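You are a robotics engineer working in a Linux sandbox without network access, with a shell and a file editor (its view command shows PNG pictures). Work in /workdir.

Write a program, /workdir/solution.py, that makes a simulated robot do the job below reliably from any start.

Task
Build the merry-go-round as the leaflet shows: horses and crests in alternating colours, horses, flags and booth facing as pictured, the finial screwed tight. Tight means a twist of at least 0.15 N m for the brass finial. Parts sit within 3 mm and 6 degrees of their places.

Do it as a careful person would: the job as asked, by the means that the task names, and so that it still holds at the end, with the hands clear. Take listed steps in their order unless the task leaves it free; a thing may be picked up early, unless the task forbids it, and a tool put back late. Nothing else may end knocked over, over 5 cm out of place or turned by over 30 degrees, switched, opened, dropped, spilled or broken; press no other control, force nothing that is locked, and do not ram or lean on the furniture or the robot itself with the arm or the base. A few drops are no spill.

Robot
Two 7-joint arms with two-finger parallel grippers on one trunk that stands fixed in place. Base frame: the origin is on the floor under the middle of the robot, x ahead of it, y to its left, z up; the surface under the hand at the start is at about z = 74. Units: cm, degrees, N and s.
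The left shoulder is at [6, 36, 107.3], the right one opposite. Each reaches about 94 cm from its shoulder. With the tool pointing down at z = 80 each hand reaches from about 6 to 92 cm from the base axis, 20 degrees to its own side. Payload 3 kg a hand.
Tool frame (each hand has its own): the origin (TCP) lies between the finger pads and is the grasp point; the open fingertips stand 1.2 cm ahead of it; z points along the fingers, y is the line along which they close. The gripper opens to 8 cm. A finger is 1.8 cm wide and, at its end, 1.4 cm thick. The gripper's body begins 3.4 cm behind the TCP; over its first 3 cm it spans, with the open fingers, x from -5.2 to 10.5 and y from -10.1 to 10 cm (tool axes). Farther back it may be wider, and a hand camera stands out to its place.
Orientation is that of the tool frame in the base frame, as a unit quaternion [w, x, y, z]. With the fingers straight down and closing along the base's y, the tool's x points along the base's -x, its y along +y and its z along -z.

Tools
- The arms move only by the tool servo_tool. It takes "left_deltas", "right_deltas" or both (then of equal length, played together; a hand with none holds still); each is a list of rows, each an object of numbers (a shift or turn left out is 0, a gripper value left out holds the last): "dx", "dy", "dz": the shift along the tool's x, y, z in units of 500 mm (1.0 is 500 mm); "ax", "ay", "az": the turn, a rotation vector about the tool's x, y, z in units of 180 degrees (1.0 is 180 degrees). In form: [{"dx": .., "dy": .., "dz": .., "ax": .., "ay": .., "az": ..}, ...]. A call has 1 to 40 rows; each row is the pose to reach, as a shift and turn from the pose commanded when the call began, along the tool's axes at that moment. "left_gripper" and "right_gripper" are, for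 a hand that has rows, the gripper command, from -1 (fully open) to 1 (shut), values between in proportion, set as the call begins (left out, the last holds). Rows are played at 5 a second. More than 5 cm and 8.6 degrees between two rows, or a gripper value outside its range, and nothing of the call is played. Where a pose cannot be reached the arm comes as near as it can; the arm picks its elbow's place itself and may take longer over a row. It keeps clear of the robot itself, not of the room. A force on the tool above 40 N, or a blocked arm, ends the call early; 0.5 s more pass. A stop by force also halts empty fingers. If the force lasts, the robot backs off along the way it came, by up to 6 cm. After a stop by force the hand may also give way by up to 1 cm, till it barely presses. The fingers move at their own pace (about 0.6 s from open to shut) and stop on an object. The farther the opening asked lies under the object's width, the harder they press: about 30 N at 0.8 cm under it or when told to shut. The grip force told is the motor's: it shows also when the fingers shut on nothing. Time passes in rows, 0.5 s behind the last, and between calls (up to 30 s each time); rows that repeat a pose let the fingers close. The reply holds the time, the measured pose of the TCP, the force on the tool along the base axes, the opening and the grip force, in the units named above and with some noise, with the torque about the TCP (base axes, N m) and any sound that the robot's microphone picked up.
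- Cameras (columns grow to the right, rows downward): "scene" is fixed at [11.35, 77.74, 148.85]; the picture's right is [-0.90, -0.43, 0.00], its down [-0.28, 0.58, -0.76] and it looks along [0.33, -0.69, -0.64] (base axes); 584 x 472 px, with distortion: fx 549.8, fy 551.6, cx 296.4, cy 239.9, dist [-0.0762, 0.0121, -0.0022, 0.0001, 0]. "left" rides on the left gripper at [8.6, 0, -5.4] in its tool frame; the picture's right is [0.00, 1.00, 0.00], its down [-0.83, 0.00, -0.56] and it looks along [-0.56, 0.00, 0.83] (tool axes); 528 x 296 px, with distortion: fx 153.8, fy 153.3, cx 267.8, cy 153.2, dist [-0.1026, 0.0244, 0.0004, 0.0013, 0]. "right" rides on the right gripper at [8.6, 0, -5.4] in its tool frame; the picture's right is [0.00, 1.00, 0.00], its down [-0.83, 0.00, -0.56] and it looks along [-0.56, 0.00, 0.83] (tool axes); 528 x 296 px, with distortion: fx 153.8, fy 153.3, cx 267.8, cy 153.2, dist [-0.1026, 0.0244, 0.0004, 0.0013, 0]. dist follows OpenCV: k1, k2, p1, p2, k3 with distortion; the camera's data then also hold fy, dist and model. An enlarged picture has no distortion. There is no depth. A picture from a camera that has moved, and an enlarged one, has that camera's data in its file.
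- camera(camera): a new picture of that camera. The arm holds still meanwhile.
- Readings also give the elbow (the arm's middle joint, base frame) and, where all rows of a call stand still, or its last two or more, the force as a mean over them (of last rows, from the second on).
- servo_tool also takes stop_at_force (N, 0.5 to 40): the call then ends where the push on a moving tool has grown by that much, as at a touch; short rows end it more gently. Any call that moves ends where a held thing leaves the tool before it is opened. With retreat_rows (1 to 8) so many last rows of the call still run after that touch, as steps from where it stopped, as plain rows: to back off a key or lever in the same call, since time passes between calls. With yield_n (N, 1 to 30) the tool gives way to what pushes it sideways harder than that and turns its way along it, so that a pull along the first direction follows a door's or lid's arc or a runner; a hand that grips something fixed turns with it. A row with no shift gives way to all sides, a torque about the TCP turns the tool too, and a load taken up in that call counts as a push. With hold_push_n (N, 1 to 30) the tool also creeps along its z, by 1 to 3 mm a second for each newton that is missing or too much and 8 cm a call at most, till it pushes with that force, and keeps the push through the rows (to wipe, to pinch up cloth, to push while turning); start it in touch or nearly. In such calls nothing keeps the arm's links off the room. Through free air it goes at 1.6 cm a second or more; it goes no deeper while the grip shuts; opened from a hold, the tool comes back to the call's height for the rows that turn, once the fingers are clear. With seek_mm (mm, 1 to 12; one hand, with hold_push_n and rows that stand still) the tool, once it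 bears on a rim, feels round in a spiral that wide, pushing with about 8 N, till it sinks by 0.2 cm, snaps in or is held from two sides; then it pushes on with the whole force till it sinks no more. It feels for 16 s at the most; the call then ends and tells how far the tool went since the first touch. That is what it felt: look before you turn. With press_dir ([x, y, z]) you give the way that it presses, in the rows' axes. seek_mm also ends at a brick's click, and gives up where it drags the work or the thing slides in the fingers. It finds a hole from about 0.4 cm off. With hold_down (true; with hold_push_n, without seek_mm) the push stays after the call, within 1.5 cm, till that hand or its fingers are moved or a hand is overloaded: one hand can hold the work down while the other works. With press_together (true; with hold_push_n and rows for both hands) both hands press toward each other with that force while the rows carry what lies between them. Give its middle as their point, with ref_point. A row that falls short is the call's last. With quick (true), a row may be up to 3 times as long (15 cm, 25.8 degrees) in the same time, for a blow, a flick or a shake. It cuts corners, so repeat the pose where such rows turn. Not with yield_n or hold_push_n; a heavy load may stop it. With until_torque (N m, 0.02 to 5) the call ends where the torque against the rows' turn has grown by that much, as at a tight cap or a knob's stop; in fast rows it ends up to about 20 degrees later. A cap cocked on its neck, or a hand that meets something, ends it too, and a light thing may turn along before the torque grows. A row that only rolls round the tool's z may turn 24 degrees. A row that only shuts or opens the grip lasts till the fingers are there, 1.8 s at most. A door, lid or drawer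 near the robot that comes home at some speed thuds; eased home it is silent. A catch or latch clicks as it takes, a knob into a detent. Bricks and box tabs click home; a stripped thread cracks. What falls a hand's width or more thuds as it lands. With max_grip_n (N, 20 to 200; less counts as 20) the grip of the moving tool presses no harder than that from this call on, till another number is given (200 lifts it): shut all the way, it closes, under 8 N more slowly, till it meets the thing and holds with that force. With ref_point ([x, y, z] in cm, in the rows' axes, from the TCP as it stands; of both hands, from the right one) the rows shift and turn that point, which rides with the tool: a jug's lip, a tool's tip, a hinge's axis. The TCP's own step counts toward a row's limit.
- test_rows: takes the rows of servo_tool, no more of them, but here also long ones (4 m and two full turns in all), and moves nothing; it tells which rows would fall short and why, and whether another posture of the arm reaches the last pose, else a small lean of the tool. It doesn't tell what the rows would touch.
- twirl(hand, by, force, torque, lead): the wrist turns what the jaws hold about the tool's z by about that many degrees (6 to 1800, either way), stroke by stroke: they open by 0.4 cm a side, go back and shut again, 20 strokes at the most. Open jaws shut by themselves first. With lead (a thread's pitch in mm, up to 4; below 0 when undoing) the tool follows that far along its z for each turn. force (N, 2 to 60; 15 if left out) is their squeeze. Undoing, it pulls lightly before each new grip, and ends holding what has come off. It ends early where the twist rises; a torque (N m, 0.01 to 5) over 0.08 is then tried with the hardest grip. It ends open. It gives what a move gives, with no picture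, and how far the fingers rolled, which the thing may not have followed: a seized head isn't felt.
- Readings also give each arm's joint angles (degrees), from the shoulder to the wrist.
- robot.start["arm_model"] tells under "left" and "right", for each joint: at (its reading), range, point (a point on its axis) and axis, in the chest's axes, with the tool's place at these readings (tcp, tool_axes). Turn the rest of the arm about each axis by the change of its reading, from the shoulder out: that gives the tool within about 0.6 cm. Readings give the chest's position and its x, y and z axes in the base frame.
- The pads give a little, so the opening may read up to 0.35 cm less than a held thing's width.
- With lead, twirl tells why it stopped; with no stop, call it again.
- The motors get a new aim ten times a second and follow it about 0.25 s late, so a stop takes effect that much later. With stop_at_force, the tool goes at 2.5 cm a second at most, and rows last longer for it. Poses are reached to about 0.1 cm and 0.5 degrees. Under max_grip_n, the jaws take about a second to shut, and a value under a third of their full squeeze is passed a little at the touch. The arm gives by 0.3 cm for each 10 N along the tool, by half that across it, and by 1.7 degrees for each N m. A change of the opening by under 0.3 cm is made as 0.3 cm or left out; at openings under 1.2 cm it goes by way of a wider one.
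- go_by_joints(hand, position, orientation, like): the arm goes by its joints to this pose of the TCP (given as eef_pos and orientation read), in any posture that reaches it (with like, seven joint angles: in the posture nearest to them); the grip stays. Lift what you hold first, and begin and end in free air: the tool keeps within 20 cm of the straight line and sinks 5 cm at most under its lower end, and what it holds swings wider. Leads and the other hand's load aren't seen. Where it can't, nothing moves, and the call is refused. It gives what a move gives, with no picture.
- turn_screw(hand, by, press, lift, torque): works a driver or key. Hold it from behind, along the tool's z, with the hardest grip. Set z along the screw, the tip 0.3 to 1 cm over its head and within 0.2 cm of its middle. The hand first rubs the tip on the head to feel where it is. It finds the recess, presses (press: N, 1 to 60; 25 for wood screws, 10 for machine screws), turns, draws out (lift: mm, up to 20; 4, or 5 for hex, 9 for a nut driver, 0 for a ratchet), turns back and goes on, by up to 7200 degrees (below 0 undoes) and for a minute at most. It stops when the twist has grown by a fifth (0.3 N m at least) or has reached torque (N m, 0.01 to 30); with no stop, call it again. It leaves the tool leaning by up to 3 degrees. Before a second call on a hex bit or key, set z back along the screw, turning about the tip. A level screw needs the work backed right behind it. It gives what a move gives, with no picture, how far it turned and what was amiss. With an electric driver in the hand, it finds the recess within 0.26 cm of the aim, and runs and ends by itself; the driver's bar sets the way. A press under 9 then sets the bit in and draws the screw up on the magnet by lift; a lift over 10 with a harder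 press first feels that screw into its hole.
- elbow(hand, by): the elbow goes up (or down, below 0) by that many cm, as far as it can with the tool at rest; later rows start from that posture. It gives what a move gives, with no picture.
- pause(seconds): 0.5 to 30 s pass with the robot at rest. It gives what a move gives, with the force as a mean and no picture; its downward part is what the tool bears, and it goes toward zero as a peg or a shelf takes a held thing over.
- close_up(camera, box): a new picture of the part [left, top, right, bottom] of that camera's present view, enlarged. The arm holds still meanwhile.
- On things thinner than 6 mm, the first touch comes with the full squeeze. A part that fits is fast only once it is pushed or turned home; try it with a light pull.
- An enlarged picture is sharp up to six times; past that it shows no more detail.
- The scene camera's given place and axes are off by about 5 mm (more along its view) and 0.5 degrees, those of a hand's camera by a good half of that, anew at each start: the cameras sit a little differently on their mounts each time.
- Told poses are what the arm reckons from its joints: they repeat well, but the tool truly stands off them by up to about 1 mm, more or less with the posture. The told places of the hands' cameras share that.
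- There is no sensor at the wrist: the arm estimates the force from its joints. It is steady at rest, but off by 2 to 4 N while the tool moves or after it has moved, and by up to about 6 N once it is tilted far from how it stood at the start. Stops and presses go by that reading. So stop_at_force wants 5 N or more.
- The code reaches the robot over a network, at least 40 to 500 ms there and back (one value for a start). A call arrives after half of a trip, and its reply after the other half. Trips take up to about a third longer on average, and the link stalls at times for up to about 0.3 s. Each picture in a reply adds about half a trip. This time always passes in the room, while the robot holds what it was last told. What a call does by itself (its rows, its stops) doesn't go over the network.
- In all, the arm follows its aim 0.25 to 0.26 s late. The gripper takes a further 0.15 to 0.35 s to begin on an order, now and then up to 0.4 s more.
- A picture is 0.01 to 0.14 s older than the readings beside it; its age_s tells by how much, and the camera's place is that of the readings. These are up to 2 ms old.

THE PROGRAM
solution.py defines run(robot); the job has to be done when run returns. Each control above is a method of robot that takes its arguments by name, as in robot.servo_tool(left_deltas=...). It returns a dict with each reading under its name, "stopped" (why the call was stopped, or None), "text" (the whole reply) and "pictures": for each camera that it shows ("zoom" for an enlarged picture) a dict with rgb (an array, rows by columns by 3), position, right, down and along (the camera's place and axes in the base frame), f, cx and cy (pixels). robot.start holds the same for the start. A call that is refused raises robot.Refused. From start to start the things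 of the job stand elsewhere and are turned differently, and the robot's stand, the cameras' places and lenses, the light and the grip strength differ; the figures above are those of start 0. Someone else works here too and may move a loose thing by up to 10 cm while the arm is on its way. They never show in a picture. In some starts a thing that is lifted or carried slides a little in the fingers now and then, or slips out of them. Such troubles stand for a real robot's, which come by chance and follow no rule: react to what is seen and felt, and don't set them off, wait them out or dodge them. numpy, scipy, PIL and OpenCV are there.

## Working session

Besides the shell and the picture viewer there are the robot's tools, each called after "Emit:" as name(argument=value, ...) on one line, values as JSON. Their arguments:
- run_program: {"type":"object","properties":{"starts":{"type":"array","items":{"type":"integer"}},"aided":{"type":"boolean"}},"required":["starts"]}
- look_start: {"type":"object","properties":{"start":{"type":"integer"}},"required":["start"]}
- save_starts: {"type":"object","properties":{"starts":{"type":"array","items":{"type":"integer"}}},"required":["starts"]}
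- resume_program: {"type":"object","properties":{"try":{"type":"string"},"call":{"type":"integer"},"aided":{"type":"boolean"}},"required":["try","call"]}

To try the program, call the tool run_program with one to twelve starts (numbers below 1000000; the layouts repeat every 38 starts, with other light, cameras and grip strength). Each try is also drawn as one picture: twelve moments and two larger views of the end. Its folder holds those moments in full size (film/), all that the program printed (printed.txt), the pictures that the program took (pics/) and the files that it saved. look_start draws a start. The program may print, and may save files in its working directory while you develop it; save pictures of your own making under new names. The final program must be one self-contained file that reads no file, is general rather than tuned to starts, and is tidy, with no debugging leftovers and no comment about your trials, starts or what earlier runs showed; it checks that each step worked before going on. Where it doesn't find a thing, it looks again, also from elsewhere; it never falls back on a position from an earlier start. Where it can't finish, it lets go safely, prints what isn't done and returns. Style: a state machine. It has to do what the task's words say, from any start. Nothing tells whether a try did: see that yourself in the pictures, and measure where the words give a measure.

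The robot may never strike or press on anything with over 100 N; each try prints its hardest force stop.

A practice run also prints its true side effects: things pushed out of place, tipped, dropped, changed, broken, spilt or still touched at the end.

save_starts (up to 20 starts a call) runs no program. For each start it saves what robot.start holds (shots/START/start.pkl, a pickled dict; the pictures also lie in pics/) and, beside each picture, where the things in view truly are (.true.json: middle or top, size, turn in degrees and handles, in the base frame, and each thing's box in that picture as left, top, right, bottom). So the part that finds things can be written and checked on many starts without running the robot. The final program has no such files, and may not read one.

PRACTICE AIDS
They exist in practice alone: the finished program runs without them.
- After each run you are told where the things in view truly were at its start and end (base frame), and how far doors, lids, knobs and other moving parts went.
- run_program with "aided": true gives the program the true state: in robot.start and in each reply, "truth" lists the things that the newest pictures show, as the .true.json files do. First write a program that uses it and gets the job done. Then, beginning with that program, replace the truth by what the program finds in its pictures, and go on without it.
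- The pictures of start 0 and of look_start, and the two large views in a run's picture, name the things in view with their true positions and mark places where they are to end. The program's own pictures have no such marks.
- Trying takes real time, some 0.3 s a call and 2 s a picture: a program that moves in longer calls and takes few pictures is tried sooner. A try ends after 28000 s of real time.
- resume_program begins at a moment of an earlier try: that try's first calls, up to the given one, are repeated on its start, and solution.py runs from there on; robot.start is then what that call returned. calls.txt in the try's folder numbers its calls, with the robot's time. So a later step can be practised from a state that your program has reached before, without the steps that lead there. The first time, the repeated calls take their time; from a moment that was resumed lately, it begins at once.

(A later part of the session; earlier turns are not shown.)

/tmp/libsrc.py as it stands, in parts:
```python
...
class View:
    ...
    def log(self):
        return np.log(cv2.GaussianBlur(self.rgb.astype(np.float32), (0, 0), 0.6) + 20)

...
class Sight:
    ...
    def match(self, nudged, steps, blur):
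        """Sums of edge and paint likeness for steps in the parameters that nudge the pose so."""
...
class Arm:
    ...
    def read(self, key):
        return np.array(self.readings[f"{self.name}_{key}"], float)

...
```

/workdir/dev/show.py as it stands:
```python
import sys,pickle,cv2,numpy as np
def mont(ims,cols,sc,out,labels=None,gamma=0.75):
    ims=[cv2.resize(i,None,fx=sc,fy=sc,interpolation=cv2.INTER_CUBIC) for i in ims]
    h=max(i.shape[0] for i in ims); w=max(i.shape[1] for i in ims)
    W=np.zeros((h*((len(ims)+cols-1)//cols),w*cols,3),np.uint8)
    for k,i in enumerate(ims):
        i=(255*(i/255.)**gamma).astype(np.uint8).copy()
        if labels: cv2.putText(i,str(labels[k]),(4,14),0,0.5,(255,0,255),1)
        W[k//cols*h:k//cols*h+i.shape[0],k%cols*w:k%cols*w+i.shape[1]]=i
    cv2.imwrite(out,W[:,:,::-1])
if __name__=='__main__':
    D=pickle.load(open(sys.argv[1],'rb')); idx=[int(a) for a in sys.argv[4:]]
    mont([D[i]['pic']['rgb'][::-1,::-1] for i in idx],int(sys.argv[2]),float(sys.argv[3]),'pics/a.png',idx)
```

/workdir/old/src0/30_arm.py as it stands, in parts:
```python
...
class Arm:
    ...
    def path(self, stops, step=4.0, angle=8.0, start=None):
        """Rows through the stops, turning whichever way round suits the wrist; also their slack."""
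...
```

Emit:
run_program(starts=[240,241,242,243,244,245,246,247,248,249,250,251])

```text
start 240: the program ran to its end; ended at 1273 s after 685 calls; force stops 0; side effects: none; picture: runs/045_start240/film.png
truly, at the start (base frame, cm): fairground plinth middle [59.7, -4.6, 76.9], turned 87.0 degrees; round platform middle [63.7, 41.6, 75.8], turned 42.0 degrees; carousel horse middle [51.6, 38.2, 78.6], turned -87.0 degrees; carousel horse middle [46.9, 30.9, 78.6], turned -87.0 degrees; carousel horse middle [69.7, 20.2, 78.6], turned -87.0 degrees; carousel horse middle [46.4, 37.9, 78.6], turned -87.0 degrees; carousel horse middle [65.2, 20.0, 78.6], turned -87.0 degrees; carousel horse middle [60.6, 19.7, 78.6], turned -87.0 degrees; centre column middle [54.7, -29.7, 80.3], turned -2.0 degrees; upper deck middle [66.9, -37.7, 75.5], turned 92.0 degrees; painted crest middle [46.8, -21.3, 76.3], turned -87.0 degrees; painted crest middle [51.4, -21.0, 76.3], turned -87.0 degrees; painted crest middle [60.5, -20.6, 76.3], turned -87.0 degrees; painted crest middle [56.0, -20.8, 76.3], turned -87.0 degrees; painted crest middle [65.1, -20.4, 76.3], turned -87.0 degrees; painted crest middle [69.7, -20.1, 76.3], turned -87.0 degrees
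truly, at the end (base frame, cm): fairground plinth middle [59.7, -2.6, 76.9], turned -90.0 degrees; round platform middle [61.5, -2.7, 77.3], turned 31.0 degrees; carousel horse middle [64.1, 2.1, 80.7], turned 151.0 degrees; carousel horse middle [58.9, -7.4, 80.7], turned -29.0 degrees; carousel horse middle [64.2, -7.3, 80.7], turned 31.0 degrees; carousel horse middle [58.6, 1.9, 80.7], turned -149.0 degrees; carousel horse middle [56.1, -2.8, 80.7], turned -89.0 degrees; carousel horse middle [66.8, -2.5, 80.7], turned 90.0 degrees; centre column middle [61.4, -2.6, 84.0], turned -30.0 degrees; upper deck middle [61.5, -2.6, 85.6], turned 90.0 degrees; painted crest middle [64.8, 3.3, 86.9], turned 150.0 degrees; painted crest middle [68.2, -2.6, 86.9], turned -90.0 degrees; painted crest middle [64.9, -8.5, 86.9], turned -150.0 degrees; painted crest middle [58.0, 3.2, 86.9], turned -150.0 degrees; painted crest middle [54.7, -2.7, 86.9], turned -90.0 degrees; painted crest middle [58.1, -8.5, 86.9], turned 150.0 degrees
The merry-go-round is built and its finial is tight.

start 241: the program ran to its end; ended at 1748 s after 799 calls; force stops 0; side effects: none; picture: runs/045_start241/film.png
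truly, at the start (base frame, cm): fairground plinth middle [60.1, 7.2, 76.9], turned 11.0 degrees; round platform middle [72.2, 44.5, 75.8], turned -69.0 degrees; carousel horse middle [52.9, 48.6, 78.6], turned -97.0 degrees; carousel horse middle [46.8, 42.4, 78.6], turned -97.0 degrees; carousel horse middle [67.3, 27.6, 78.6], turned -97.0 degrees; carousel horse middle [47.7, 49.3, 78.6], turned -97.0 degrees; carousel horse middle [62.7, 28.2, 78.6], turned -97.0 degrees; carousel horse middle [58.2, 28.8, 78.6], turned -97.0 degrees; centre column middle [49.7, -22.8, 80.3], turned -102.0 degrees; upper deck middle [64.4, -28.2, 75.5], turned -90.0 degrees; painted crest middle [47.5, -13.2, 76.3], turned -90.0 degrees; painted crest middle [52.1, -13.2, 76.3], turned -90.0 degrees; painted crest middle [61.3, -13.2, 76.3], turned -90.0 degrees; painted crest middle [56.7, -13.2, 76.3], turned -90.0 degrees; painted crest middle [65.9, -13.2, 76.3], turned -90.0 degrees; painted crest middle [70.5, -13.2, 76.3], turned -90.0 degrees
truly, at the end (base frame, cm): fairground plinth middle [58.2, 7.3, 76.9], turned -90.0 degrees; round platform middle [59.9, 7.3, 77.3], turned -91.0 degrees; carousel horse middle [62.6, 12.0, 80.7], turned 149.0 degrees; carousel horse middle [57.2, 2.7, 80.7], turned -31.0 degrees; carousel horse middle [62.6, 2.7, 80.7], turned 29.0 degrees; carousel horse middle [57.1, 12.0, 80.7], turned -151.0 degrees; carousel horse middle [54.5, 7.3, 80.7], turned -91.0 degrees; carousel horse middle [65.2, 7.3, 80.7], turned 89.0 degrees; centre column middle [59.9, 7.4, 84.0], turned -90.0 degrees; upper deck middle [59.9, 7.4, 85.6], turned -90.0 degrees; painted crest middle [63.3, 13.2, 86.9], turned 150.0 degrees; painted crest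 middle [66.7, 7.4, 86.9], turned -91.0 degrees; painted crest middle [63.3, 1.5, 86.9], turned -150.0 degrees; painted crest middle [56.5, 13.3, 86.9], turned -150.0 degrees; painted crest middle [53.1, 7.4, 86.9], turned -90.0 degrees; painted crest middle [56.4, 1.5, 86.9], turned 150.0 degrees
The merry-go-round is built and its finial is tight.

start 242: the program ran to its end; ended at 1629 s after 748 calls; force stops 0; side effects: none; picture: runs/045_start242/film.png
truly, at the start (base frame, cm): fairground plinth middle [50.4, -8.3, 76.9], turned -168.0 degrees; round platform middle [56.3, 36.7, 75.8], turned -153.0 degrees; carousel horse middle [43.2, 32.4, 78.6], turned -90.0 degrees; carousel horse middle [38.0, 25.4, 78.6], turned -90.0 degrees; carousel horse middle [60.2, 13.4, 78.6], turned -90.0 degrees; carousel horse middle [38.0, 32.4, 78.6], turned -90.0 degrees; carousel horse middle [55.6, 13.4, 78.6], turned -90.0 degrees; carousel horse middle [51.0, 13.4, 78.6], turned -90.0 degrees; centre column middle [42.3, -36.4, 80.3], turned -98.0 degrees; upper deck middle [57.3, -47.9, 75.5], turned -115.0 degrees; painted crest middle [37.5, -28.2, 76.3], turned -90.0 degrees; painted crest middle [42.1, -28.2, 76.3], turned -90.0 degrees; painted crest middle [51.3, -28.2, 76.3], turned -90.0 degrees; painted crest middle [46.7, -28.2, 76.3], turned -90.0 degrees; painted crest middle [55.9, -28.2, 76.3], turned -90.0 degrees; painted crest middle [60.5, -28.2, 76.3], turned -90.0 degrees
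truly, at the end (base frame, cm): fairground plinth middle [50.5, -8.3, 76.9], turned -91.0 degrees; round platform middle [52.2, -8.3, 77.3], turned -90.0 degrees; carousel horse middle [54.8, -3.6, 80.7], turned 151.0 degrees; carousel horse middle [57.5, -8.2, 80.7], turned 90.0 degrees; carousel horse middle [54.9, -12.9, 80.7], turned 30.0 degrees; carousel horse middle [49.4, -3.7, 80.7], turned -150.0 degrees; carousel horse middle [46.8, -8.4, 80.7], turned -90.0 degrees; carousel horse middle [49.6, -13.0, 80.7], turned -30.0 degrees; centre column middle [52.2, -8.3, 84.0], turned -91.0 degrees; upper deck middle [52.2, -8.3, 85.6], turned -91.0 degrees; painted crest middle [45.4, -8.2, 86.9], turned -91.0 degrees; painted crest middle [59.0, -8.4, 86.9], turned -91.0 degrees; painted crest middle [55.6, -2.5, 86.9], turned 149.0 degrees; painted crest middle [48.9, -2.4, 86.9], turned -151.0 degrees; painted crest middle [55.5, -14.2, 86.9], turned -151.0 degrees; painted crest middle [48.7, -14.1, 86.9], turned 149.0 degrees
The merry-go-round is built and its finial is tight.

start 243: the program ran to its end; ended at 1569 s after 827 calls; force stops 0; side effects: none; picture: runs/045_start243/film.png
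truly, at the start (base frame, cm): fairground plinth middle [58.1, 0.3, 76.9], turned 103.0 degrees; round platform middle [71.1, 37.0, 75.8], turned 140.0 degrees; carousel horse middle [52.7, 40.2, 78.6], turned -90.0 degrees; carousel horse middle [47.5, 33.2, 78.6], turned -90.0 degrees; carousel horse middle [69.6, 21.1, 78.6], turned -90.0 degrees; carousel horse middle [47.5, 40.2, 78.6], turned -90.0 degrees; carousel horse middle [65.0, 21.2, 78.6], turned -90.0 degrees; carousel horse middle [60.4, 21.2, 78.6], turned -90.0 degrees; centre column middle [53.6, -33.9, 80.3], turned 92.0 degrees; upper deck middle [67.1, -35.1, 75.5], turned 9.0 degrees; painted crest middle [46.9, -23.0, 76.3], turned -86.0 degrees; painted crest middle [51.5, -22.6, 76.3], turned -86.0 degrees; painted crest middle [60.7, -21.9, 76.3], turned -86.0 degrees; painted crest middle [56.1, -22.3, 76.3], turned -86.0 degrees; painted crest middle [65.2, -21.6, 76.3], turned -86.0 degrees; painted crest middle [69.8, -21.2, 76.3], turned -86.0 degrees
truly, at the end (base frame, cm): fairground plinth middle [58.2, 0.2, 76.9], turned -91.0 degrees; round platform middle [59.9, 0.1, 77.3], turned 150.0 degrees; carousel horse middle [62.6, 4.8, 80.7], turned 150.0 degrees; carousel horse middle [57.3, -4.6, 80.7], turned -30.0 degrees; carousel horse middle [62.7, -4.5, 80.7], turned 30.0 degrees; carousel horse middle [57.2, 4.7, 80.7], turned -150.0 degrees; carousel horse middle [54.6, 0.0, 80.7], turned -90.0 degrees; carousel horse middle [65.4, 0.2, 80.7], turned 89.0 degrees; centre column middle [60.0, 0.1, 84.0], turned 89.0 degrees; upper deck middle [60.0, 0.1, 85.6], turned 29.0 degrees; painted crest middle [63.5, 5.9, 86.9], turned 149.0 degrees; painted crest middle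 [66.7, 0.0, 86.9], turned -91.0 degrees; painted crest middle [63.3, -5.8, 86.9], turned -151.0 degrees; painted crest middle [56.7, 6.0, 86.9], turned -151.0 degrees; painted crest middle [53.2, 0.2, 86.9], turned -91.0 degrees; painted crest middle [56.5, -5.7, 86.9], turned 149.0 degrees
The merry-go-round is built and its finial is tight.

start 244: the program ran to its end; ended at 1572 s after 812 calls; force stops 0; side effects: none; picture: runs/045_start244/film.png
truly, at the start (base frame, cm): fairground plinth middle [64.4, -3.0, 76.9], turned -96.0 degrees; round platform middle [76.4, 32.2, 75.8], turned -22.0 degrees; carousel horse middle [58.2, 36.8, 78.6], turned -93.0 degrees; carousel horse middle [52.7, 30.1, 78.6], turned -93.0 degrees; carousel horse middle [74.2, 16.9, 78.6], turned -93.0 degrees; carousel horse middle [53.1, 37.1, 78.6], turned -93.0 degrees; carousel horse middle [69.6, 17.2, 78.6], turned -93.0 degrees; carousel horse middle [65.0, 17.4, 78.6], turned -93.0 degrees; centre column middle [51.8, -41.3, 80.3], turned -132.0 degrees; upper deck middle [72.3, -43.3, 75.5], turned 14.0 degrees; painted crest middle [52.6, -26.9, 76.3], turned -89.0 degrees; painted crest middle [57.2, -26.9, 76.3], turned -89.0 degrees; painted crest middle [66.4, -26.8, 76.3], turned -89.0 degrees; painted crest middle [61.8, -26.8, 76.3], turned -89.0 degrees; painted crest middle [71.0, -26.7, 76.3], turned -89.0 degrees; painted crest middle [75.6, -26.7, 76.3], turned -89.0 degrees
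truly, at the end (base frame, cm): fairground plinth middle [60.4, -5.0, 76.9], turned -90.0 degrees; round platform middle [62.1, -5.0, 77.3], turned -28.0 degrees; carousel horse middle [64.6, -0.2, 80.7], turned 152.0 degrees; carousel horse middle [67.5, -4.7, 80.7], turned 91.0 degrees; carousel horse middle [65.0, -9.5, 80.7], turned 32.0 degrees; carousel horse middle [59.2, -0.4, 80.7], turned -148.0 degrees; carousel horse middle [56.7, -5.3, 80.7], turned -88.0 degrees; carousel horse middle [59.7, -9.8, 80.7], turned -28.0 degrees; centre column middle [62.1, -5.0, 84.0], turned -150.0 degrees; upper deck middle [62.1, -4.9, 85.6], turned 32.0 degrees; painted crest middle [65.4, 1.0, 86.9], turned 152.0 degrees; painted crest middle [58.5, 0.8, 86.9], turned -148.0 degrees; painted crest middle [65.7, -10.7, 86.9], turned -148.0 degrees; painted crest middle [68.9, -4.7, 86.9], turned 91.0 degrees; painted crest middle [55.3, -5.1, 86.9], turned -89.0 degrees; painted crest middle [58.9, -10.9, 86.9], turned -29.0 degrees
The merry-go-round is built and its finial is tight.

start 245: the program ran to its end; ended at 1383 s after 737 calls; force stops 0; side effects: none; picture: runs/045_start245/film.png
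truly, at the start (base frame, cm): fairground plinth middle [56.4, 8.4, 76.9], turned -137.0 degrees; round platform middle [67.5, 48.5, 75.8], turned 30.0 degrees; carousel horse middle [51.4, 50.3, 78.6], turned -97.0 degrees; carousel horse middle [45.4, 43.9, 78.6], turned -97.0 degrees; carousel horse middle [66.0, 29.4, 78.6], turned -97.0 degrees; carousel horse middle [46.2, 50.9, 78.6], turned -97.0 degrees; carousel horse middle [61.5, 30.0, 78.6], turned -97.0 degrees; carousel horse middle [56.9, 30.5, 78.6], turned -97.0 degrees; centre column middle [57.0, -20.0, 80.3], turned 71.0 degrees; upper deck middle [71.3, -29.3, 75.5], turned -1.0 degrees; painted crest middle [44.9, -12.5, 76.3], turned -86.0 degrees; painted crest middle [49.5, -12.2, 76.3], turned -86.0 degrees; painted crest middle [58.6, -11.5, 76.3], turned -86.0 degrees; painted crest middle [54.1, -11.9, 76.3], turned -86.0 degrees; painted crest middle [63.2, -11.2, 76.3], turned -86.0 degrees; painted crest middle [67.8, -10.9, 76.3], turned -86.0 degrees
truly, at the end (base frame, cm): fairground plinth middle [56.4, 8.3, 76.9], turned -90.0 degrees; round platform middle [58.1, 8.3, 77.3], turned 29.0 degrees; carousel horse middle [60.8, 12.9, 80.7], turned 149.0 degrees; carousel horse middle [63.5, 8.3, 80.7], turned 89.0 degrees; carousel horse middle [60.8, 3.6, 80.7], turned 29.0 degrees; carousel horse middle [55.5, 13.0, 80.7], turned -151.0 degrees; carousel horse middle [52.8, 8.3, 80.7], turned -91.0 degrees; carousel horse middle [55.4, 3.6, 80.7], turned -31.0 degrees; centre column middle [58.1, 8.3, 84.0], turned 90.0 degrees; upper deck middle [58.1, 8.3, 85.6], turned 29.0 degrees; painted crest middle [61.6, 14.1, 86.9], turned -31.0 degrees; painted crest middle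 [64.9, 8.1, 86.9], turned -91.0 degrees; painted crest middle [61.4, 2.4, 86.9], turned -151.0 degrees; painted crest middle [54.8, 14.3, 86.9], turned 29.0 degrees; painted crest middle [51.3, 8.4, 86.9], turned -91.0 degrees; painted crest middle [54.6, 2.5, 86.9], turned -31.0 degrees
The merry-go-round is built and its finial is tight.

start 246: the program ran to its end; ended at 1660 s after 817 calls; force stops 0; side effects: none; picture: runs/045_start246/film.png
truly, at the start (base frame, cm): fairground plinth middle [64.4, 12.5, 76.9], turned 97.0 degrees; round platform middle [75.2, 52.8, 75.8], turned -165.0 degrees; carousel horse middle [58.2, 52.4, 78.6], turned -90.0 degrees; carousel horse middle [53.0, 45.4, 78.6], turned -90.0 degrees; carousel horse middle [75.2, 33.5, 78.6], turned -90.0 degrees; carousel horse middle [53.0, 52.4, 78.6], turned -90.0 degrees; carousel horse middle [70.6, 33.5, 78.6], turned -90.0 degrees; carousel horse middle [66.0, 33.5, 78.6], turned -90.0 degrees; centre column middle [65.2, -23.1, 80.3], turned 163.0 degrees; upper deck middle [77.5, -23.9, 75.5], turned -174.0 degrees; painted crest middle [52.5, -8.2, 76.3], turned -90.0 degrees; painted crest middle [57.1, -8.2, 76.3], turned -90.0 degrees; painted crest middle [66.3, -8.2, 76.3], turned -90.0 degrees; painted crest middle [61.7, -8.2, 76.3], turned -90.0 degrees; painted crest middle [70.9, -8.2, 76.3], turned -90.0 degrees; painted crest middle [75.5, -8.2, 76.3], turned -90.0 degrees
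truly, at the end (base frame, cm): fairground plinth middle [58.4, 8.5, 76.9], turned -90.0 degrees; round platform middle [60.1, 8.4, 77.3], turned -150.0 degrees; carousel horse middle [54.7, 8.3, 80.7], turned -90.0 degrees; carousel horse middle [57.5, 3.7, 80.7], turned -30.0 degrees; carousel horse middle [62.8, 13.1, 80.7], turned 150.0 degrees; carousel horse middle [57.3, 13.0, 80.7], turned -150.0 degrees; carousel horse middle [62.9, 3.8, 80.7], turned 30.0 degrees; carousel horse middle [65.5, 8.5, 80.7], turned 90.0 degrees; centre column middle [60.1, 8.5, 84.0], turned 149.0 degrees; upper deck middle [60.1, 8.4, 85.6], turned -150.0 degrees; painted crest middle [63.4, 14.4, 86.9], turned 150.0 degrees; painted crest middle [66.8, 8.4, 86.9], turned -90.0 degrees; painted crest middle [63.5, 2.5, 86.9], turned -150.0 degrees; painted crest middle [56.6, 14.3, 86.9], turned -150.0 degrees; painted crest middle [53.2, 8.4, 86.9], turned -90.0 degrees; painted crest middle [56.7, 2.6, 86.9], turned 150.0 degrees
The merry-go-round is built and its finial is tight.

start 247: the program ran to its end; ended at 1598 s after 870 calls; force stops 1, the hardest at 40 N; side effects: none; picture: runs/045_start247/film.png
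truly, at the start (base frame, cm): fairground plinth middle [65.6, -3.4, 76.9], turned 3.0 degrees; round platform middle [71.1, 36.4, 75.8], turned -80.0 degrees; carousel horse middle [56.4, 40.3, 78.6], turned -86.0 degrees; carousel horse middle [51.7, 32.9, 78.6], turned -86.0 degrees; carousel horse middle [74.8, 22.6, 78.6], turned -86.0 degrees; carousel horse middle [51.2, 39.9, 78.6], turned -86.0 degrees; carousel horse middle [70.2, 22.3, 78.6], turned -86.0 degrees; carousel horse middle [65.6, 21.9, 78.6], turned -86.0 degrees; centre column middle [49.9, -34.3, 80.3], turned 154.0 degrees; upper deck middle [72.2, -42.1, 75.5], turned 112.0 degrees; painted crest middle [49.8, -26.3, 76.3], turned -83.0 degrees; painted crest middle [54.4, -25.7, 76.3], turned -83.0 degrees; painted crest middle [63.5, -24.6, 76.3], turned -83.0 degrees; painted crest middle [58.9, -25.2, 76.3], turned -83.0 degrees; painted crest middle [68.1, -24.0, 76.3], turned -83.0 degrees; painted crest middle [72.6, -23.5, 76.3], turned -83.0 degrees
truly, at the end (base frame, cm): fairground plinth middle [59.0, 1.3, 76.9], turned -90.0 degrees; round platform middle [60.7, 1.3, 77.3], turned -90.0 degrees; carousel horse middle [55.3, 1.2, 80.7], turned -90.0 degrees; carousel horse middle [66.1, 1.3, 80.7], turned 89.0 degrees; carousel horse middle [63.4, -3.3, 80.7], turned 30.0 degrees; carousel horse middle [58.0, 6.0, 80.7], turned -150.0 degrees; carousel horse middle [63.3, 6.0, 80.7], turned 150.0 degrees; carousel horse middle [58.0, -3.4, 80.7], turned -31.0 degrees; centre column middle [60.7, 1.3, 84.0], turned 149.0 degrees; upper deck middle [60.7, 1.3, 85.6], turned 89.0 degrees; painted crest middle [64.2, 7.1, 86.9], turned -31.0 degrees; painted crest middle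 [67.5, 1.2, 86.9], turned 89.0 degrees; painted crest middle [64.0, -4.6, 86.9], turned 29.0 degrees; painted crest middle [57.5, 7.2, 86.9], turned 29.0 degrees; painted crest middle [53.9, 1.4, 86.9], turned 89.0 degrees; painted crest middle [57.2, -4.5, 86.9], turned -31.0 degrees
The merry-go-round is built and its finial is tight.

start 248: the program ran to its end; ended at 1280 s after 697 calls; force stops 0; side effects: none; picture: runs/045_start248/film.png
truly, at the start (base frame, cm): fairground plinth middle [74.1, 6.2, 76.9], turned 171.0 degrees; round platform middle [74.3, 45.0, 75.8], turned -90.0 degrees; carousel horse middle [62.7, 49.7, 78.6], turned -90.0 degrees; carousel horse middle [57.5, 42.7, 78.6], turned -90.0 degrees; carousel horse middle [79.7, 30.7, 78.6], turned -90.0 degrees; carousel horse middle [57.5, 49.7, 78.6], turned -90.0 degrees; carousel horse middle [75.1, 30.7, 78.6], turned -90.0 degrees; carousel horse middle [70.5, 30.7, 78.6], turned -90.0 degrees; centre column middle [61.4, -21.6, 80.3], turned -72.0 degrees; upper deck middle [74.7, -27.1, 75.5], turned -89.0 degrees; painted crest middle [57.4, -12.6, 76.3], turned -89.0 degrees; painted crest middle [62.0, -12.4, 76.3], turned -89.0 degrees; painted crest middle [71.2, -12.2, 76.3], turned -89.0 degrees; painted crest middle [66.6, -12.3, 76.3], turned -89.0 degrees; painted crest middle [75.8, -12.1, 76.3], turned -89.0 degrees; painted crest middle [80.4, -12.0, 76.3], turned -89.0 degrees
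truly, at the end (base frame, cm): fairground plinth middle [64.1, 2.1, 76.9], turned -90.0 degrees; round platform middle [65.8, 2.1, 77.3], turned -89.0 degrees; carousel horse middle [68.3, 6.8, 80.7], turned 150.0 degrees; carousel horse middle [71.1, 2.2, 80.7], turned 91.0 degrees; carousel horse middle [68.6, -2.5, 80.7], turned 31.0 degrees; carousel horse middle [63.0, 6.7, 80.7], turned -149.0 degrees; carousel horse middle [60.4, 2.0, 80.7], turned -89.0 degrees; carousel horse middle [63.2, -2.7, 80.7], turned -30.0 degrees; centre column middle [65.8, 2.1, 84.0], turned -90.0 degrees; upper deck middle [65.8, 2.1, 85.6], turned -90.0 degrees; painted crest middle [69.3, 7.9, 86.9], turned 150.0 degrees; painted crest middle [72.6, 2.0, 86.9], turned -90.0 degrees; painted crest middle [69.2, -3.8, 86.9], turned -150.0 degrees; painted crest middle [62.4, 8.0, 86.9], turned -151.0 degrees; painted crest middle [59.0, 2.1, 86.9], turned -90.0 degrees; painted crest middle [62.3, -3.8, 86.9], turned 149.0 degrees
The merry-go-round is built and its finial is tight.

start 249: the program ran to its end; ended at 1165 s after 615 calls; force stops 0; side effects: none; picture: runs/045_start249/film.png
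truly, at the start (base frame, cm): fairground plinth middle [62.5, -0.2, 76.9], turned -138.0 degrees; round platform middle [76.5, 40.7, 75.8], turned 24.0 degrees; carousel horse middle [58.6, 39.4, 78.6], turned -92.0 degrees; carousel horse middle [53.2, 32.6, 78.6], turned -92.0 degrees; carousel horse middle [75.0, 19.9, 78.6], turned -92.0 degrees; carousel horse middle [53.4, 39.6, 78.6], turned -92.0 degrees; carousel horse middle [70.4, 20.0, 78.6], turned -92.0 degrees; carousel horse middle [65.8, 20.2, 78.6], turned -92.0 degrees; centre column middle [58.4, -32.9, 80.3], turned -22.0 degrees; upper deck middle [73.8, -42.1, 75.5], turned 10.0 degrees; painted crest middle [52.5, -23.2, 76.3], turned -90.0 degrees; painted crest middle [57.1, -23.2, 76.3], turned -90.0 degrees; painted crest middle [66.3, -23.2, 76.3], turned -90.0 degrees; painted crest middle [61.7, -23.2, 76.3], turned -90.0 degrees; painted crest middle [70.9, -23.2, 76.3], turned -90.0 degrees; painted crest middle [75.5, -23.2, 76.3], turned -90.0 degrees
truly, at the end (base frame, cm): fairground plinth middle [62.5, -0.3, 76.9], turned -90.0 degrees; round platform middle [64.2, -0.3, 77.3], turned 29.0 degrees; carousel horse middle [58.8, -0.3, 80.7], turned -91.0 degrees; carousel horse middle [69.6, -0.3, 80.7], turned 89.0 degrees; carousel horse middle [66.9, 4.4, 80.7], turned 149.0 degrees; carousel horse middle [61.5, 4.3, 80.7], turned -151.0 degrees; carousel horse middle [66.9, -5.0, 80.7], turned 29.0 degrees; carousel horse middle [61.5, -5.0, 80.7], turned -31.0 degrees; centre column middle [64.2, -0.3, 84.0], turned -32.0 degrees; upper deck middle [64.2, -0.3, 85.6], turned 29.0 degrees; painted crest middle [67.8, 5.5, 86.9], turned 149.0 degrees; painted crest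 middle [71.0, -0.5, 86.9], turned -91.0 degrees; painted crest middle [67.5, -6.3, 86.9], turned -152.0 degrees; painted crest middle [61.0, 5.7, 86.9], turned -151.0 degrees; painted crest middle [57.4, -0.2, 86.9], turned -91.0 degrees; painted crest middle [60.7, -6.1, 86.9], turned 148.0 degrees
Not done: finial, booth, flag, flag

start 250: the program ran to its end; ended at 1344 s after 739 calls; force stops 0; side effects: none; picture: runs/045_start250/film.png
truly, at the start (base frame, cm): fairground plinth middle [60.3, 3.8, 76.9], turned -30.0 degrees; round platform middle [73.1, 42.9, 75.8], turned 8.0 degrees; carousel horse middle [53.9, 44.3, 78.6], turned -92.0 degrees; carousel horse middle [48.5, 37.5, 78.6], turned -92.0 degrees; carousel horse middle [70.3, 24.8, 78.6], turned -92.0 degrees; carousel horse middle [48.8, 44.5, 78.6], turned -92.0 degrees; carousel horse middle [65.7, 24.9, 78.6], turned -92.0 degrees; carousel horse middle [61.1, 25.1, 78.6], turned -92.0 degrees; centre column middle [53.8, -31.4, 80.3], turned 5.0 degrees; upper deck middle [70.2, -36.3, 75.5], turned -116.0 degrees; painted crest middle [47.2, -22.3, 76.3], turned -86.0 degrees; painted crest middle [51.8, -22.0, 76.3], turned -86.0 degrees; painted crest middle [61.0, -21.4, 76.3], turned -86.0 degrees; painted crest middle [56.4, -21.7, 76.3], turned -86.0 degrees; painted crest middle [65.6, -21.1, 76.3], turned -86.0 degrees; painted crest middle [70.2, -20.7, 76.3], turned -86.0 degrees
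truly, at the end (base frame, cm): fairground plinth middle [60.3, 3.8, 76.9], turned -90.0 degrees; round platform middle [62.0, 3.8, 77.3], turned 29.0 degrees; carousel horse middle [64.7, 8.4, 80.7], turned 149.0 degrees; carousel horse middle [59.3, -0.9, 80.7], turned -31.0 degrees; carousel horse middle [64.6, -0.9, 80.7], turned 29.0 degrees; carousel horse middle [59.3, 8.5, 80.7], turned -151.0 degrees; carousel horse middle [56.6, 3.8, 80.7], turned -91.0 degrees; carousel horse middle [67.4, 3.8, 80.7], turned 89.0 degrees; centre column middle [62.0, 3.8, 84.0], turned 30.0 degrees; upper deck middle [62.0, 3.8, 85.6], turned -90.0 degrees; painted crest middle [65.4, 9.6, 86.9], turned 150.0 degrees; painted crest middle [68.7, 3.7, 86.9], turned 90.0 degrees; painted crest middle [65.3, -2.1, 86.9], turned -150.0 degrees; painted crest middle [58.6, 9.6, 86.9], turned -151.0 degrees; painted crest middle [55.2, 3.8, 86.9], turned 90.0 degrees; painted crest middle [58.5, -2.1, 86.9], turned -30.0 degrees
The merry-go-round is built and its finial is tight.

start 251: the program ran to its end; ended at 1423 s after 750 calls; force stops 0; side effects: none; picture: runs/045_start251/film.png
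truly, at the start (base frame, cm): fairground plinth middle [57.0, 7.3, 76.9], turned 61.0 degrees; round platform middle [72.3, 42.4, 75.8], turned -163.0 degrees; carousel horse middle [52.5, 47.8, 78.6], turned -91.0 degrees; carousel horse middle [47.2, 40.9, 78.6], turned -91.0 degrees; carousel horse middle [69.2, 28.6, 78.6], turned -91.0 degrees; carousel horse middle [47.3, 47.9, 78.6], turned -91.0 degrees; carousel horse middle [64.6, 28.7, 78.6], turned -91.0 degrees; carousel horse middle [60.0, 28.7, 78.6], turned -91.0 degrees; centre column middle [53.5, -24.7, 80.3], turned 10.0 degrees; upper deck middle [73.7, -30.3, 75.5], turned -98.0 degrees; painted crest middle [47.5, -13.2, 76.3], turned -90.0 degrees; painted crest middle [52.1, -13.2, 76.3], turned -90.0 degrees; painted crest middle [61.3, -13.2, 76.3], turned -90.0 degrees; painted crest middle [56.7, -13.2, 76.3], turned -90.0 degrees; painted crest middle [65.9, -13.2, 76.3], turned -90.0 degrees; painted crest middle [70.5, -13.2, 76.3], turned -90.0 degrees
truly, at the end (base frame, cm): fairground plinth middle [56.9, 7.1, 76.9], turned -89.0 degrees; round platform middle [58.6, 7.1, 77.3], turned -148.0 degrees; carousel horse middle [61.1, 11.9, 80.7], turned 152.0 degrees; carousel horse middle [64.0, 7.3, 80.7], turned 92.0 degrees; carousel horse middle [61.5, 2.6, 80.7], turned 32.0 degrees; carousel horse middle [55.7, 11.7, 80.7], turned -149.0 degrees; carousel horse middle [53.2, 6.9, 80.7], turned -88.0 degrees; carousel horse middle [56.1, 2.3, 80.7], turned -28.0 degrees; centre column middle [58.6, 7.1, 84.0], turned 31.0 degrees; upper deck middle [58.6, 7.1, 85.6], turned -89.0 degrees; painted crest middle [62.0, 13.0, 86.9], turned -29.0 degrees; painted crest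 middle [65.4, 7.1, 86.9], turned -89.0 degrees; painted crest middle [62.1, 1.3, 86.9], turned -149.0 degrees; painted crest middle [55.1, 12.9, 86.9], turned -149.0 degrees; painted crest middle [51.8, 7.0, 86.9], turned -89.0 degrees; painted crest middle [55.3, 1.2, 86.9], turned 151.0 degrees
The merry-go-round is built and its finial is tight.
```

```bash
cd /workdir; ls runs/045_start249 runs/045_start249/film; ls runs/045_start249/pics | wc -l; wc -l runs/045_start249/calls.txt; sed -n '440,620p' runs/045_start249/calls.txt | cut -c1-110 | awk 'NR%1==0' | head -8; tail -3 runs/045_start249/calls.txt | cut -c1-200
```

```text
runs/045_start249:
calls.txt
film
film.png
pics
printed.txt
solution.py

runs/045_start249/film:
00_0s.png
01_24s.png
02_63s.png
03_120s.png
04_218s.png
05_272s.png
06_379s.png
07_469s.png
08_588s.png
09_724s.png
10_992s.png
11_1165s.png
444
615 runs/045_start249/calls.txt
440 854.2 s close_up
441 854.8 s test_rows
442 858.5 s servo_tool
443 858.7 s close_up
444 861.5 s servo_tool
445 861.7 s close_up
446 863.5 s servo_tool
447 866.2 s servo_tool
613 1157.2 s test_rows
614 1161.3 s servo_tool
615 1164.9 s go_by_joints
```

View /workdir/runs/045_start249/film.png

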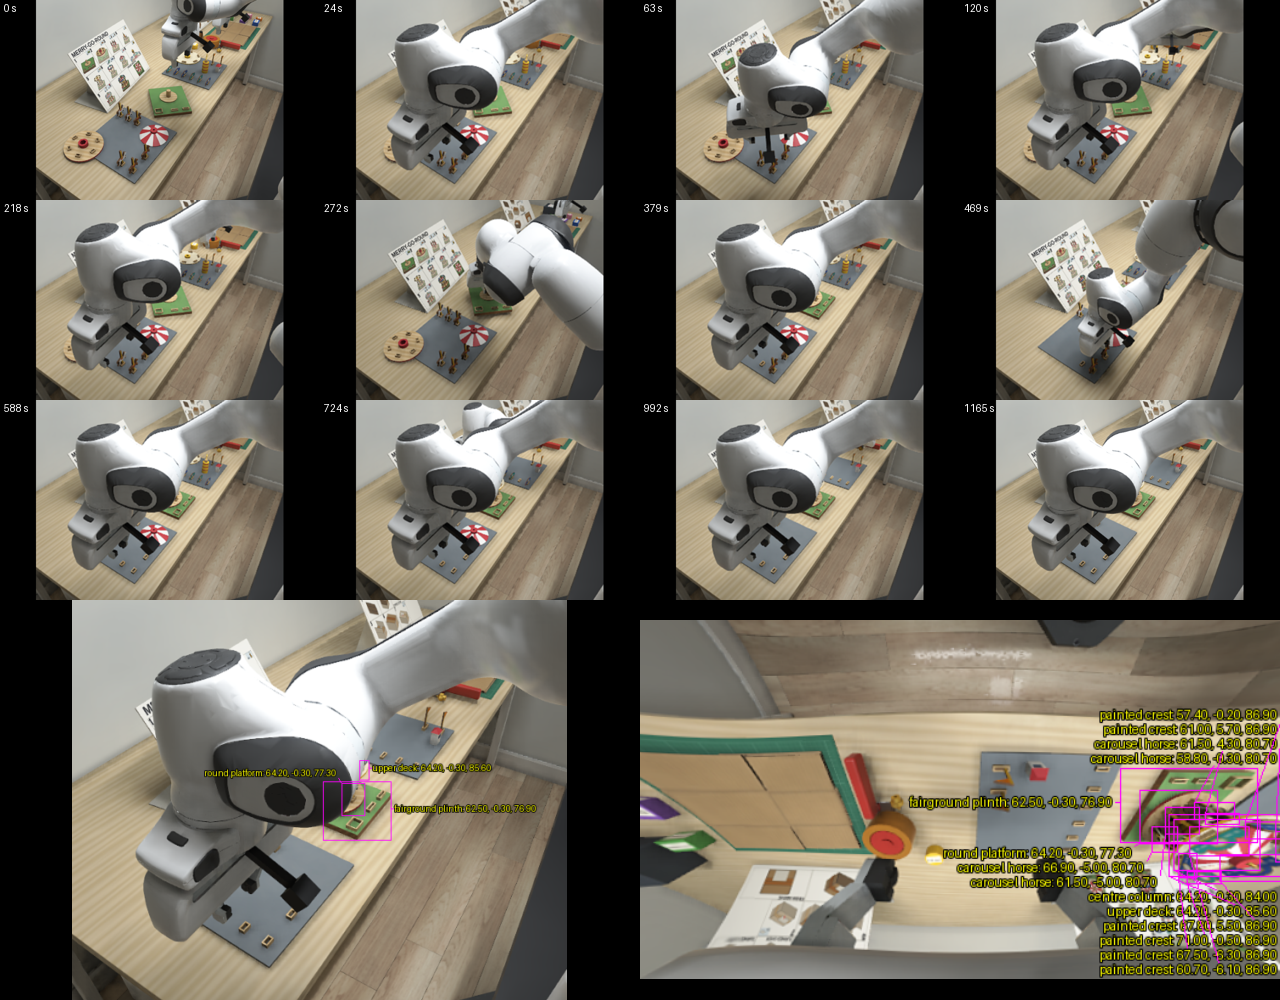

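```bash
cd /workdir; sed -n '470,615p' runs/045_start249/calls.txt | awk '{printf "%s:%s:%s ", $1,int($2),substr($4,1,3)}' | fold -w 220; echo; ls runs/045_start249/pics | grep png | tail -60 | tr '\n' ' '; grep -n "def mont" -A12 dev/*.py | head -16 | cut -c1-200
```

```text
470:907:tes 471:912:ser 472:912:tes 473:917:ser 474:917:clo 475:921:ser 476:922:clo 477:924:ser 478:926:ser 479:928:ser 480:928:clo 481:928:tes 482:932:ser 483:932:clo 484:932:tes 485:935:ser 486:935:clo 487:937:tes 488:
940:ser 489:940:clo 490:942:ser 491:942:clo 492:944:ser 493:951:ser 494:953:ser 495:956:ser 496:956:clo 497:966:tes 498:971:ser 499:971:tes 500:977:ser 501:977:clo 502:982:ser 503:982:clo 504:984:ser 505:986:ser 506:988:
ser 507:988:clo 508:989:tes 509:990:ser 510:992:ser 511:992:tes 512:997:ser 513:997:clo 514:997:cam 515:998:tes 516:1001:ser 517:1001:clo 518:1001:cam 519:1002:tes 520:1005:ser 521:1005:clo 522:1005:cam 523:1006:tes 524:
1009:ser 525:1009:clo 526:1009:cam 527:1016:tes 528:1019:ser 529:1020:clo 530:1020:tes 531:1024:ser 532:1024:clo 533:1031:tes 534:1034:ser 535:1034:clo 536:1035:cam 537:1035:tes 538:1038:ser 539:1038:clo 540:1039:cam 541
:1039:tes 542:1042:ser 543:1042:clo 544:1042:cam 545:1043:tes 546:1046:ser 547:1046:clo 548:1047:cam 549:1056:tes 550:1059:ser 551:1059:clo 552:1060:cam 553:1060:tes 554:1063:ser 555:1063:clo 556:1064:cam 557:1064:tes 55
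8:1067:ser 559:1067:clo 560:1068:cam 561:1068:tes 562:1071:ser 563:1072:clo 564:1072:cam 565:1082:tes 566:1085:ser 567:1086:clo 568:1086:cam 569:1086:tes 570:1089:ser 571:1089:clo 572:1090:cam 573:1090:tes 574:1093:ser 5
75:1093:clo 576:1094:cam 577:1094:tes 578:1097:ser 579:1098:clo 580:1098:cam 581:1109:tes 582:1111:ser 583:1111:clo 584:1112:cam 585:1112:tes 586:1115:ser 587:1115:clo 588:1116:cam 589:1116:tes 590:1119:ser 591:1119:clo 
592:1119:cam 593:1120:tes 594:1123:ser 595:1123:clo 596:1124:cam 597:1138:tes 598:1141:ser 599:1141:clo 600:1142:cam 601:1142:tes 602:1145:ser 603:1145:clo 604:1146:cam 605:1146:tes 606:1149:ser 607:1149:clo 608:1150:cam
 609:1150:tes 610:1155:ser 611:1155:clo 612:1155:cam 613:1157:tes 614:1161:ser 615:1164:go_ 
520_zoom.png 524_zoom.png 527_zoom.png 530_zoom.png 533_zoom.png 536_zoom.png 541_zoom.png 546_zoom.png 548_zoom.png 552_zoom.png 559_zoom.png 560_right.png 563_zoom.png 564_right.png 567_zoom.png 568_right.png 571_zoom.png 572_right.png 575_zoom.png 578_zoom.png 581_zoom.png 582_right.png 585_zoom.png 586_right.png 589_zoom.png 590_right.png 594_zoom.png 595_right.png 598_zoom.png 599_right.png 602_zoom.png 603_right.png 606_zoom.png 607_right.png 610_zoom.png 611_right.png 614_zoom.png 615_right.png 618_zoom.png 619_right.png 622_zoom.png 623_right.png 626_zoom.png 627_right.png 631_zoom.png 632_right.png 635_zoom.png 636_right.png 639_zoom.png 640_right.png 643_zoom.png 644_right.png 647_zoom.png 648_right.png 651_zoom.png 652_right.png 655_zoom.png 656_right.png 659_zoom.png 660_right.png dev/show.py:2:def mont(ims,cols,sc,out,labels=None,gamma=0.75):
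dev/show.py-3-    ims=[cv2.resize(i,None,fx=sc,fy=sc,interpolation=cv2.INTER_CUBIC) for i in ims]
dev/show.py-4-    h=max(i.shape[0] for i in ims); w=max(i.shape[1] for i in ims)
dev/show.py-5-    W=np.zeros((h*((len(ims)+cols-1)//cols),w*cols,3),np.uint8)
dev/show.py-6-    for k,i in enumerate(ims):
dev/show.py-7-        i=(255*(i/255.)**gamma).astype(np.uint8).copy()
dev/show.py-8-        if labels: cv2.putText(i,str(labels[k]),(4,14),0,0.5,(255,0,255),1)
dev/show.py-9-        W[k//cols*h:k//cols*h+i.shape[0],k%cols*w:k%cols*w+i.shape[1]]=i
dev/show.py-10-    cv2.imwrite(out,W[:,:,::-1])
dev/show.py-11-if __name__=='__main__':
dev/show.py-12-    D=pickle.load(open(sys.argv[1],'rb')); idx=[int(a) for a in sys.argv[4:]]
dev/show.py-13-    mont([D[i]['pic']['rgb'][::-1,::-1] for i in idx],int(sys.argv[2]),float(sys.argv[3]),'pics/a.png',idx)
```

```bash
cd /workdir/dev; cat > pm.py <<'E'
"""pm.py RUN n n n: montage of a try's own pictures"""
import sys,glob,cv2
from show import mont
r=sys.argv[1]; ims=[]
for n in sys.argv[2:]:
    f=sorted(glob.glob('/workdir/runs/%s/pics/%03d_*.png'%(r,int(n))))[0]; ims.append(cv2.resize(cv2.imread(f)[::-1,::-1,::-1],(528,296)))
mont(ims,3,1,'/workdir/pics/a.png',sys.argv[2:])
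E
python pm.py 045_start249 546 548 552 559 563 567 575 578 582 
```

```text
(no output)
```

View /workdir/pics/a.png

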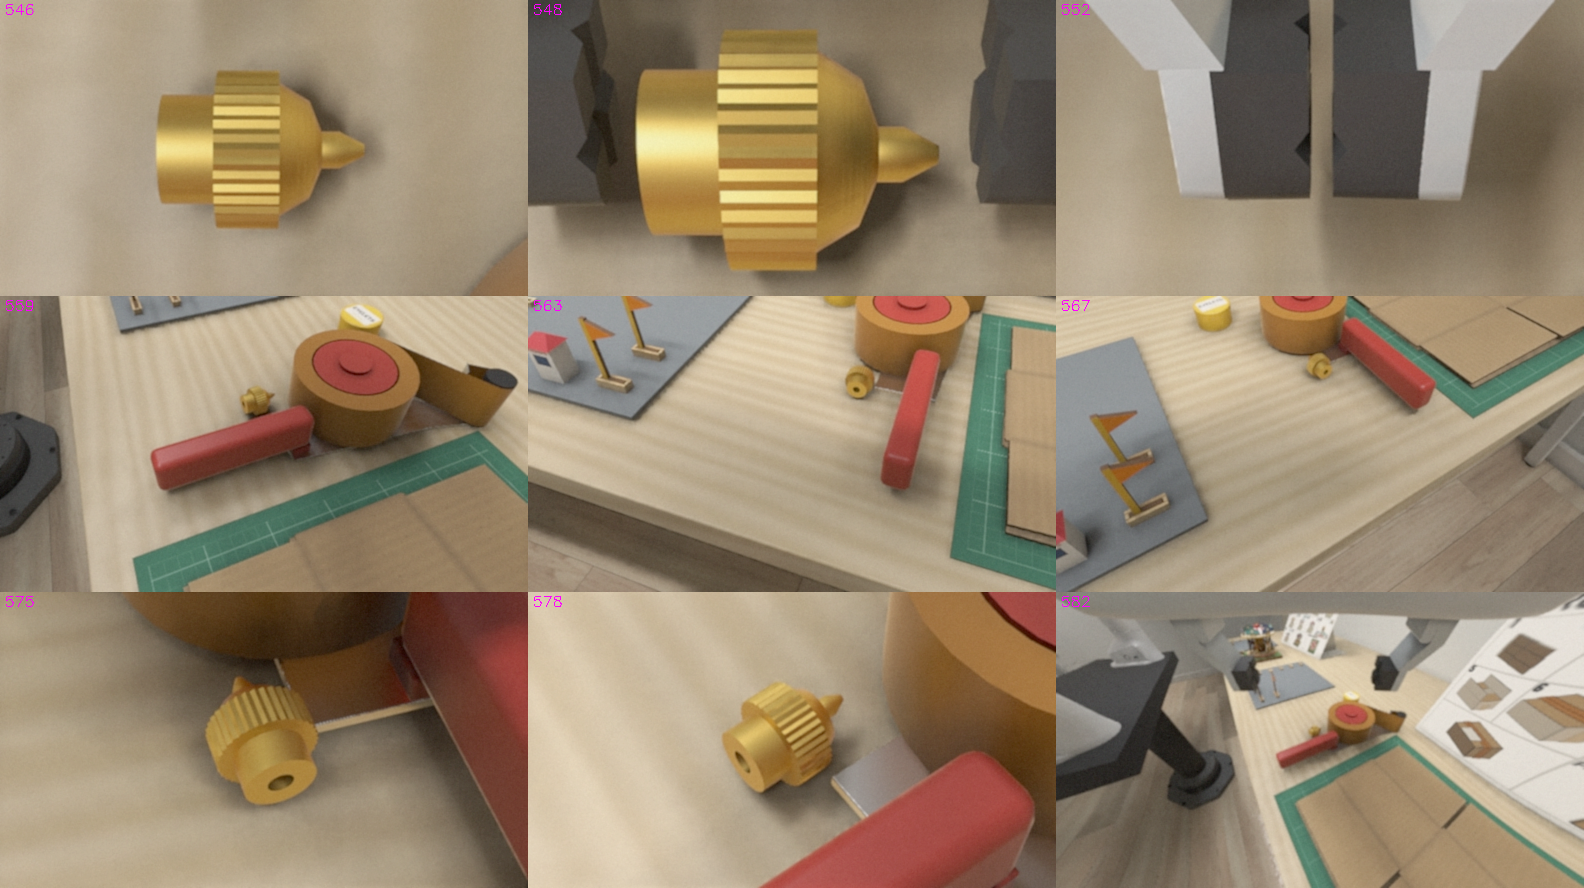

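```bash
cd /workdir; cat > dev/gs.py <<'E'
import glob,collections,re,sys
C=collections.defaultdict(collections.Counter); L=collections.defaultdict(list)
for f in sorted(glob.glob('/workdir/runs/0[34]*/log.txt')):
    t=open(f).read()
    for blk in re.split(r'\n(?=APPROACH call)',t)[1:]:
        blk=blk.split('\nPLAN call')[0]
        m=re.match(r'APPROACH call (\d+) real \d+ (.*?) (left|right) (\w+) .*leans (\S+) (\S+)',blk)
        if not m or 'DROP ' in blk or '\nGRASP' not in blk: continue
        kind=m[2].split()[-1]; g=blk.split('\nGRASP')[1]; pre=re.split(r'\n(?:LIFT|SCREW|RECOVER)',g)[0]; gaps=re.findall(r'gap ([\d.]+) gf ([\d.]+)',pre)
        lifted='\nLIFT' in g or '\nSCREW' in g
        w=round(float(gaps[-1][0])*5)/5 if lifted else -1
        out='drop' if '\nRECOVER' in g else 'putback' if '\nPUT_BACK' in g else 'lost' if '\nSEARCH' in g else 'ok'
        C[kind,m[4],w][out]+=1
        if out!='ok' and kind in('finial','booth'): L[kind,m[4],w].append(f.split('/')[3].replace('_start',':')+'#'+m[1]+out[0])
for k in sorted(C): print(k,dict(C[k]),*L[k][:8])
E
python dev/gs.py | cut -c1-220
```

```text
('booth', 'REST', -1) {'ok': 4}
('booth', 'REST', 2.0) {'ok': 6, 'lost': 1} 034:80#581l
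('booth', 'REST', 2.2) {'ok': 1}
('booth', 'REST', 2.4) {'ok': 1}
('booth', 'REST', 2.6) {'ok': 18, 'drop': 1} 041:205#649d
('booth', 'REST', 2.8) {'ok': 1}
('booth', 'REST', 3.0) {'ok': 1}
('booth', 'REST', 4.6) {'ok': 3}
('booth', 'REST', 4.8) {'ok': 1}
('booth', 'seat', 2.0) {'ok': 3}
('booth', 'seat', 2.4) {'ok': 1}
('booth', 'seat', 2.6) {'ok': 56}
('booth', 'seat', 2.8) {'ok': 7}
('booth', 'seat', 3.0) {'ok': 5}
('canopy', 'seat', 2.6) {'ok': 52, 'drop': 2}
('canopy', 'seat', 2.8) {'ok': 25, 'drop': 1}
('column', 'REST', 3.2) {'drop': 2, 'ok': 2, 'putback': 2}
('column', 'seat', 1.4) {'ok': 1}
('column', 'seat', 1.6) {'ok': 79, 'drop': 1, 'putback': 1}
('column', 'seat', 1.8) {'ok': 1}
('crest', 'REST', -1) {'ok': 15}
('crest', 'REST', 0.4) {'ok': 8, 'putback': 1}
('crest', 'REST', 1.6) {'putback': 1}
('crest', 'REST', 1.8) {'ok': 1}
('crest', 'REST', 3.0) {'ok': 2}
('crest', 'REST', 3.2) {'ok': 2}
('crest', 'REST', 6.2) {'ok': 4, 'putback': 4, 'drop': 2}
('crest', 'REST', 6.4) {'ok': 28, 'drop': 1}
('crest', 'seat', -1) {'ok': 6}
('crest', 'seat', 0.4) {'ok': 469, 'drop': 3, 'putback': 14}
('crest', 'seat', 6.2) {'ok': 2}
('crest', 'seat', 6.4) {'ok': 5}
('deck', 'seat', 3.2) {'ok': 65, 'drop': 1}
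('deck', 'seat', 3.4) {'ok': 16}
('finial', 'REST', -1) {'ok': 7}
('finial', 'REST', 2.4) {'ok': 18}
('finial', 'REST', 2.6) {'ok': 49}
('finial', 'REST', 3.2) {'ok': 22, 'drop': 1} 038:175#476d
('finial', 'seat', -1) {'ok': 1}
('finial', 'seat', 2.4) {'ok': 11, 'drop': 1} 034:82#553d
('finial', 'seat', 2.6) {'ok': 64}
('flag', 'REST', -1) {'ok': 2}
('flag', 'REST', 0.4) {'lost': 1, 'putback': 10, 'ok': 15, 'drop': 2}
('flag', 'seat', 0.4) {'ok': 144}
('horse', 'REST', -1) {'ok': 1}
('horse', 'REST', 0.4) {'lost': 1, 'putback': 1, 'drop': 1, 'ok': 4}
('horse', 'REST', 0.6) {'ok': 2}
('horse', 'seat', 0.4) {'ok': 3}
('horse', 'seat', 0.6) {'ok': 498, 'drop': 10}
('platform', 'seat', 3.4) {'ok': 6}
('platform', 'seat', 3.6) {'ok': 78, 'drop': 3}
('plinth', 'REST', 2.0) {'ok': 71, 'drop': 3}
```

```bash
cd /workdir/dev; cat > pe.py <<'E'
"""pe.py RUN k start...: the k-th last pictures of each try"""
import sys,glob,cv2,os,json,numpy as np
from show import mont
ims=[];lab=[]
for s in sys.argv[3:]:
    fs=sorted(glob.glob('/workdir/runs/%s_start%s/pics/*_zoom.png'%(sys.argv[1],s)),key=lambda f:int(os.path.basename(f).split('_')[0]))
    for k in sys.argv[2].split(','):
        ims.append(cv2.imread(fs[-int(k)])[::-1,::-1,::-1]); lab.append(s+':'+k)
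mont(ims,3 if len(ims)!=4 else 2,1.15,'/workdir/pics/a.png',lab)
E
python pe.py 045 2 240 241 242 243 244 245 246 247 248 250 251; ls /workdir/start0/pics; ls /workdir/pics | head -30
```

```text
000_left.json
000_left.png
000_right.json
000_right.png
000_scene.json
000_scene.png
a.png
b.png
c.png
leaf.png
m0.png
m1.png
```

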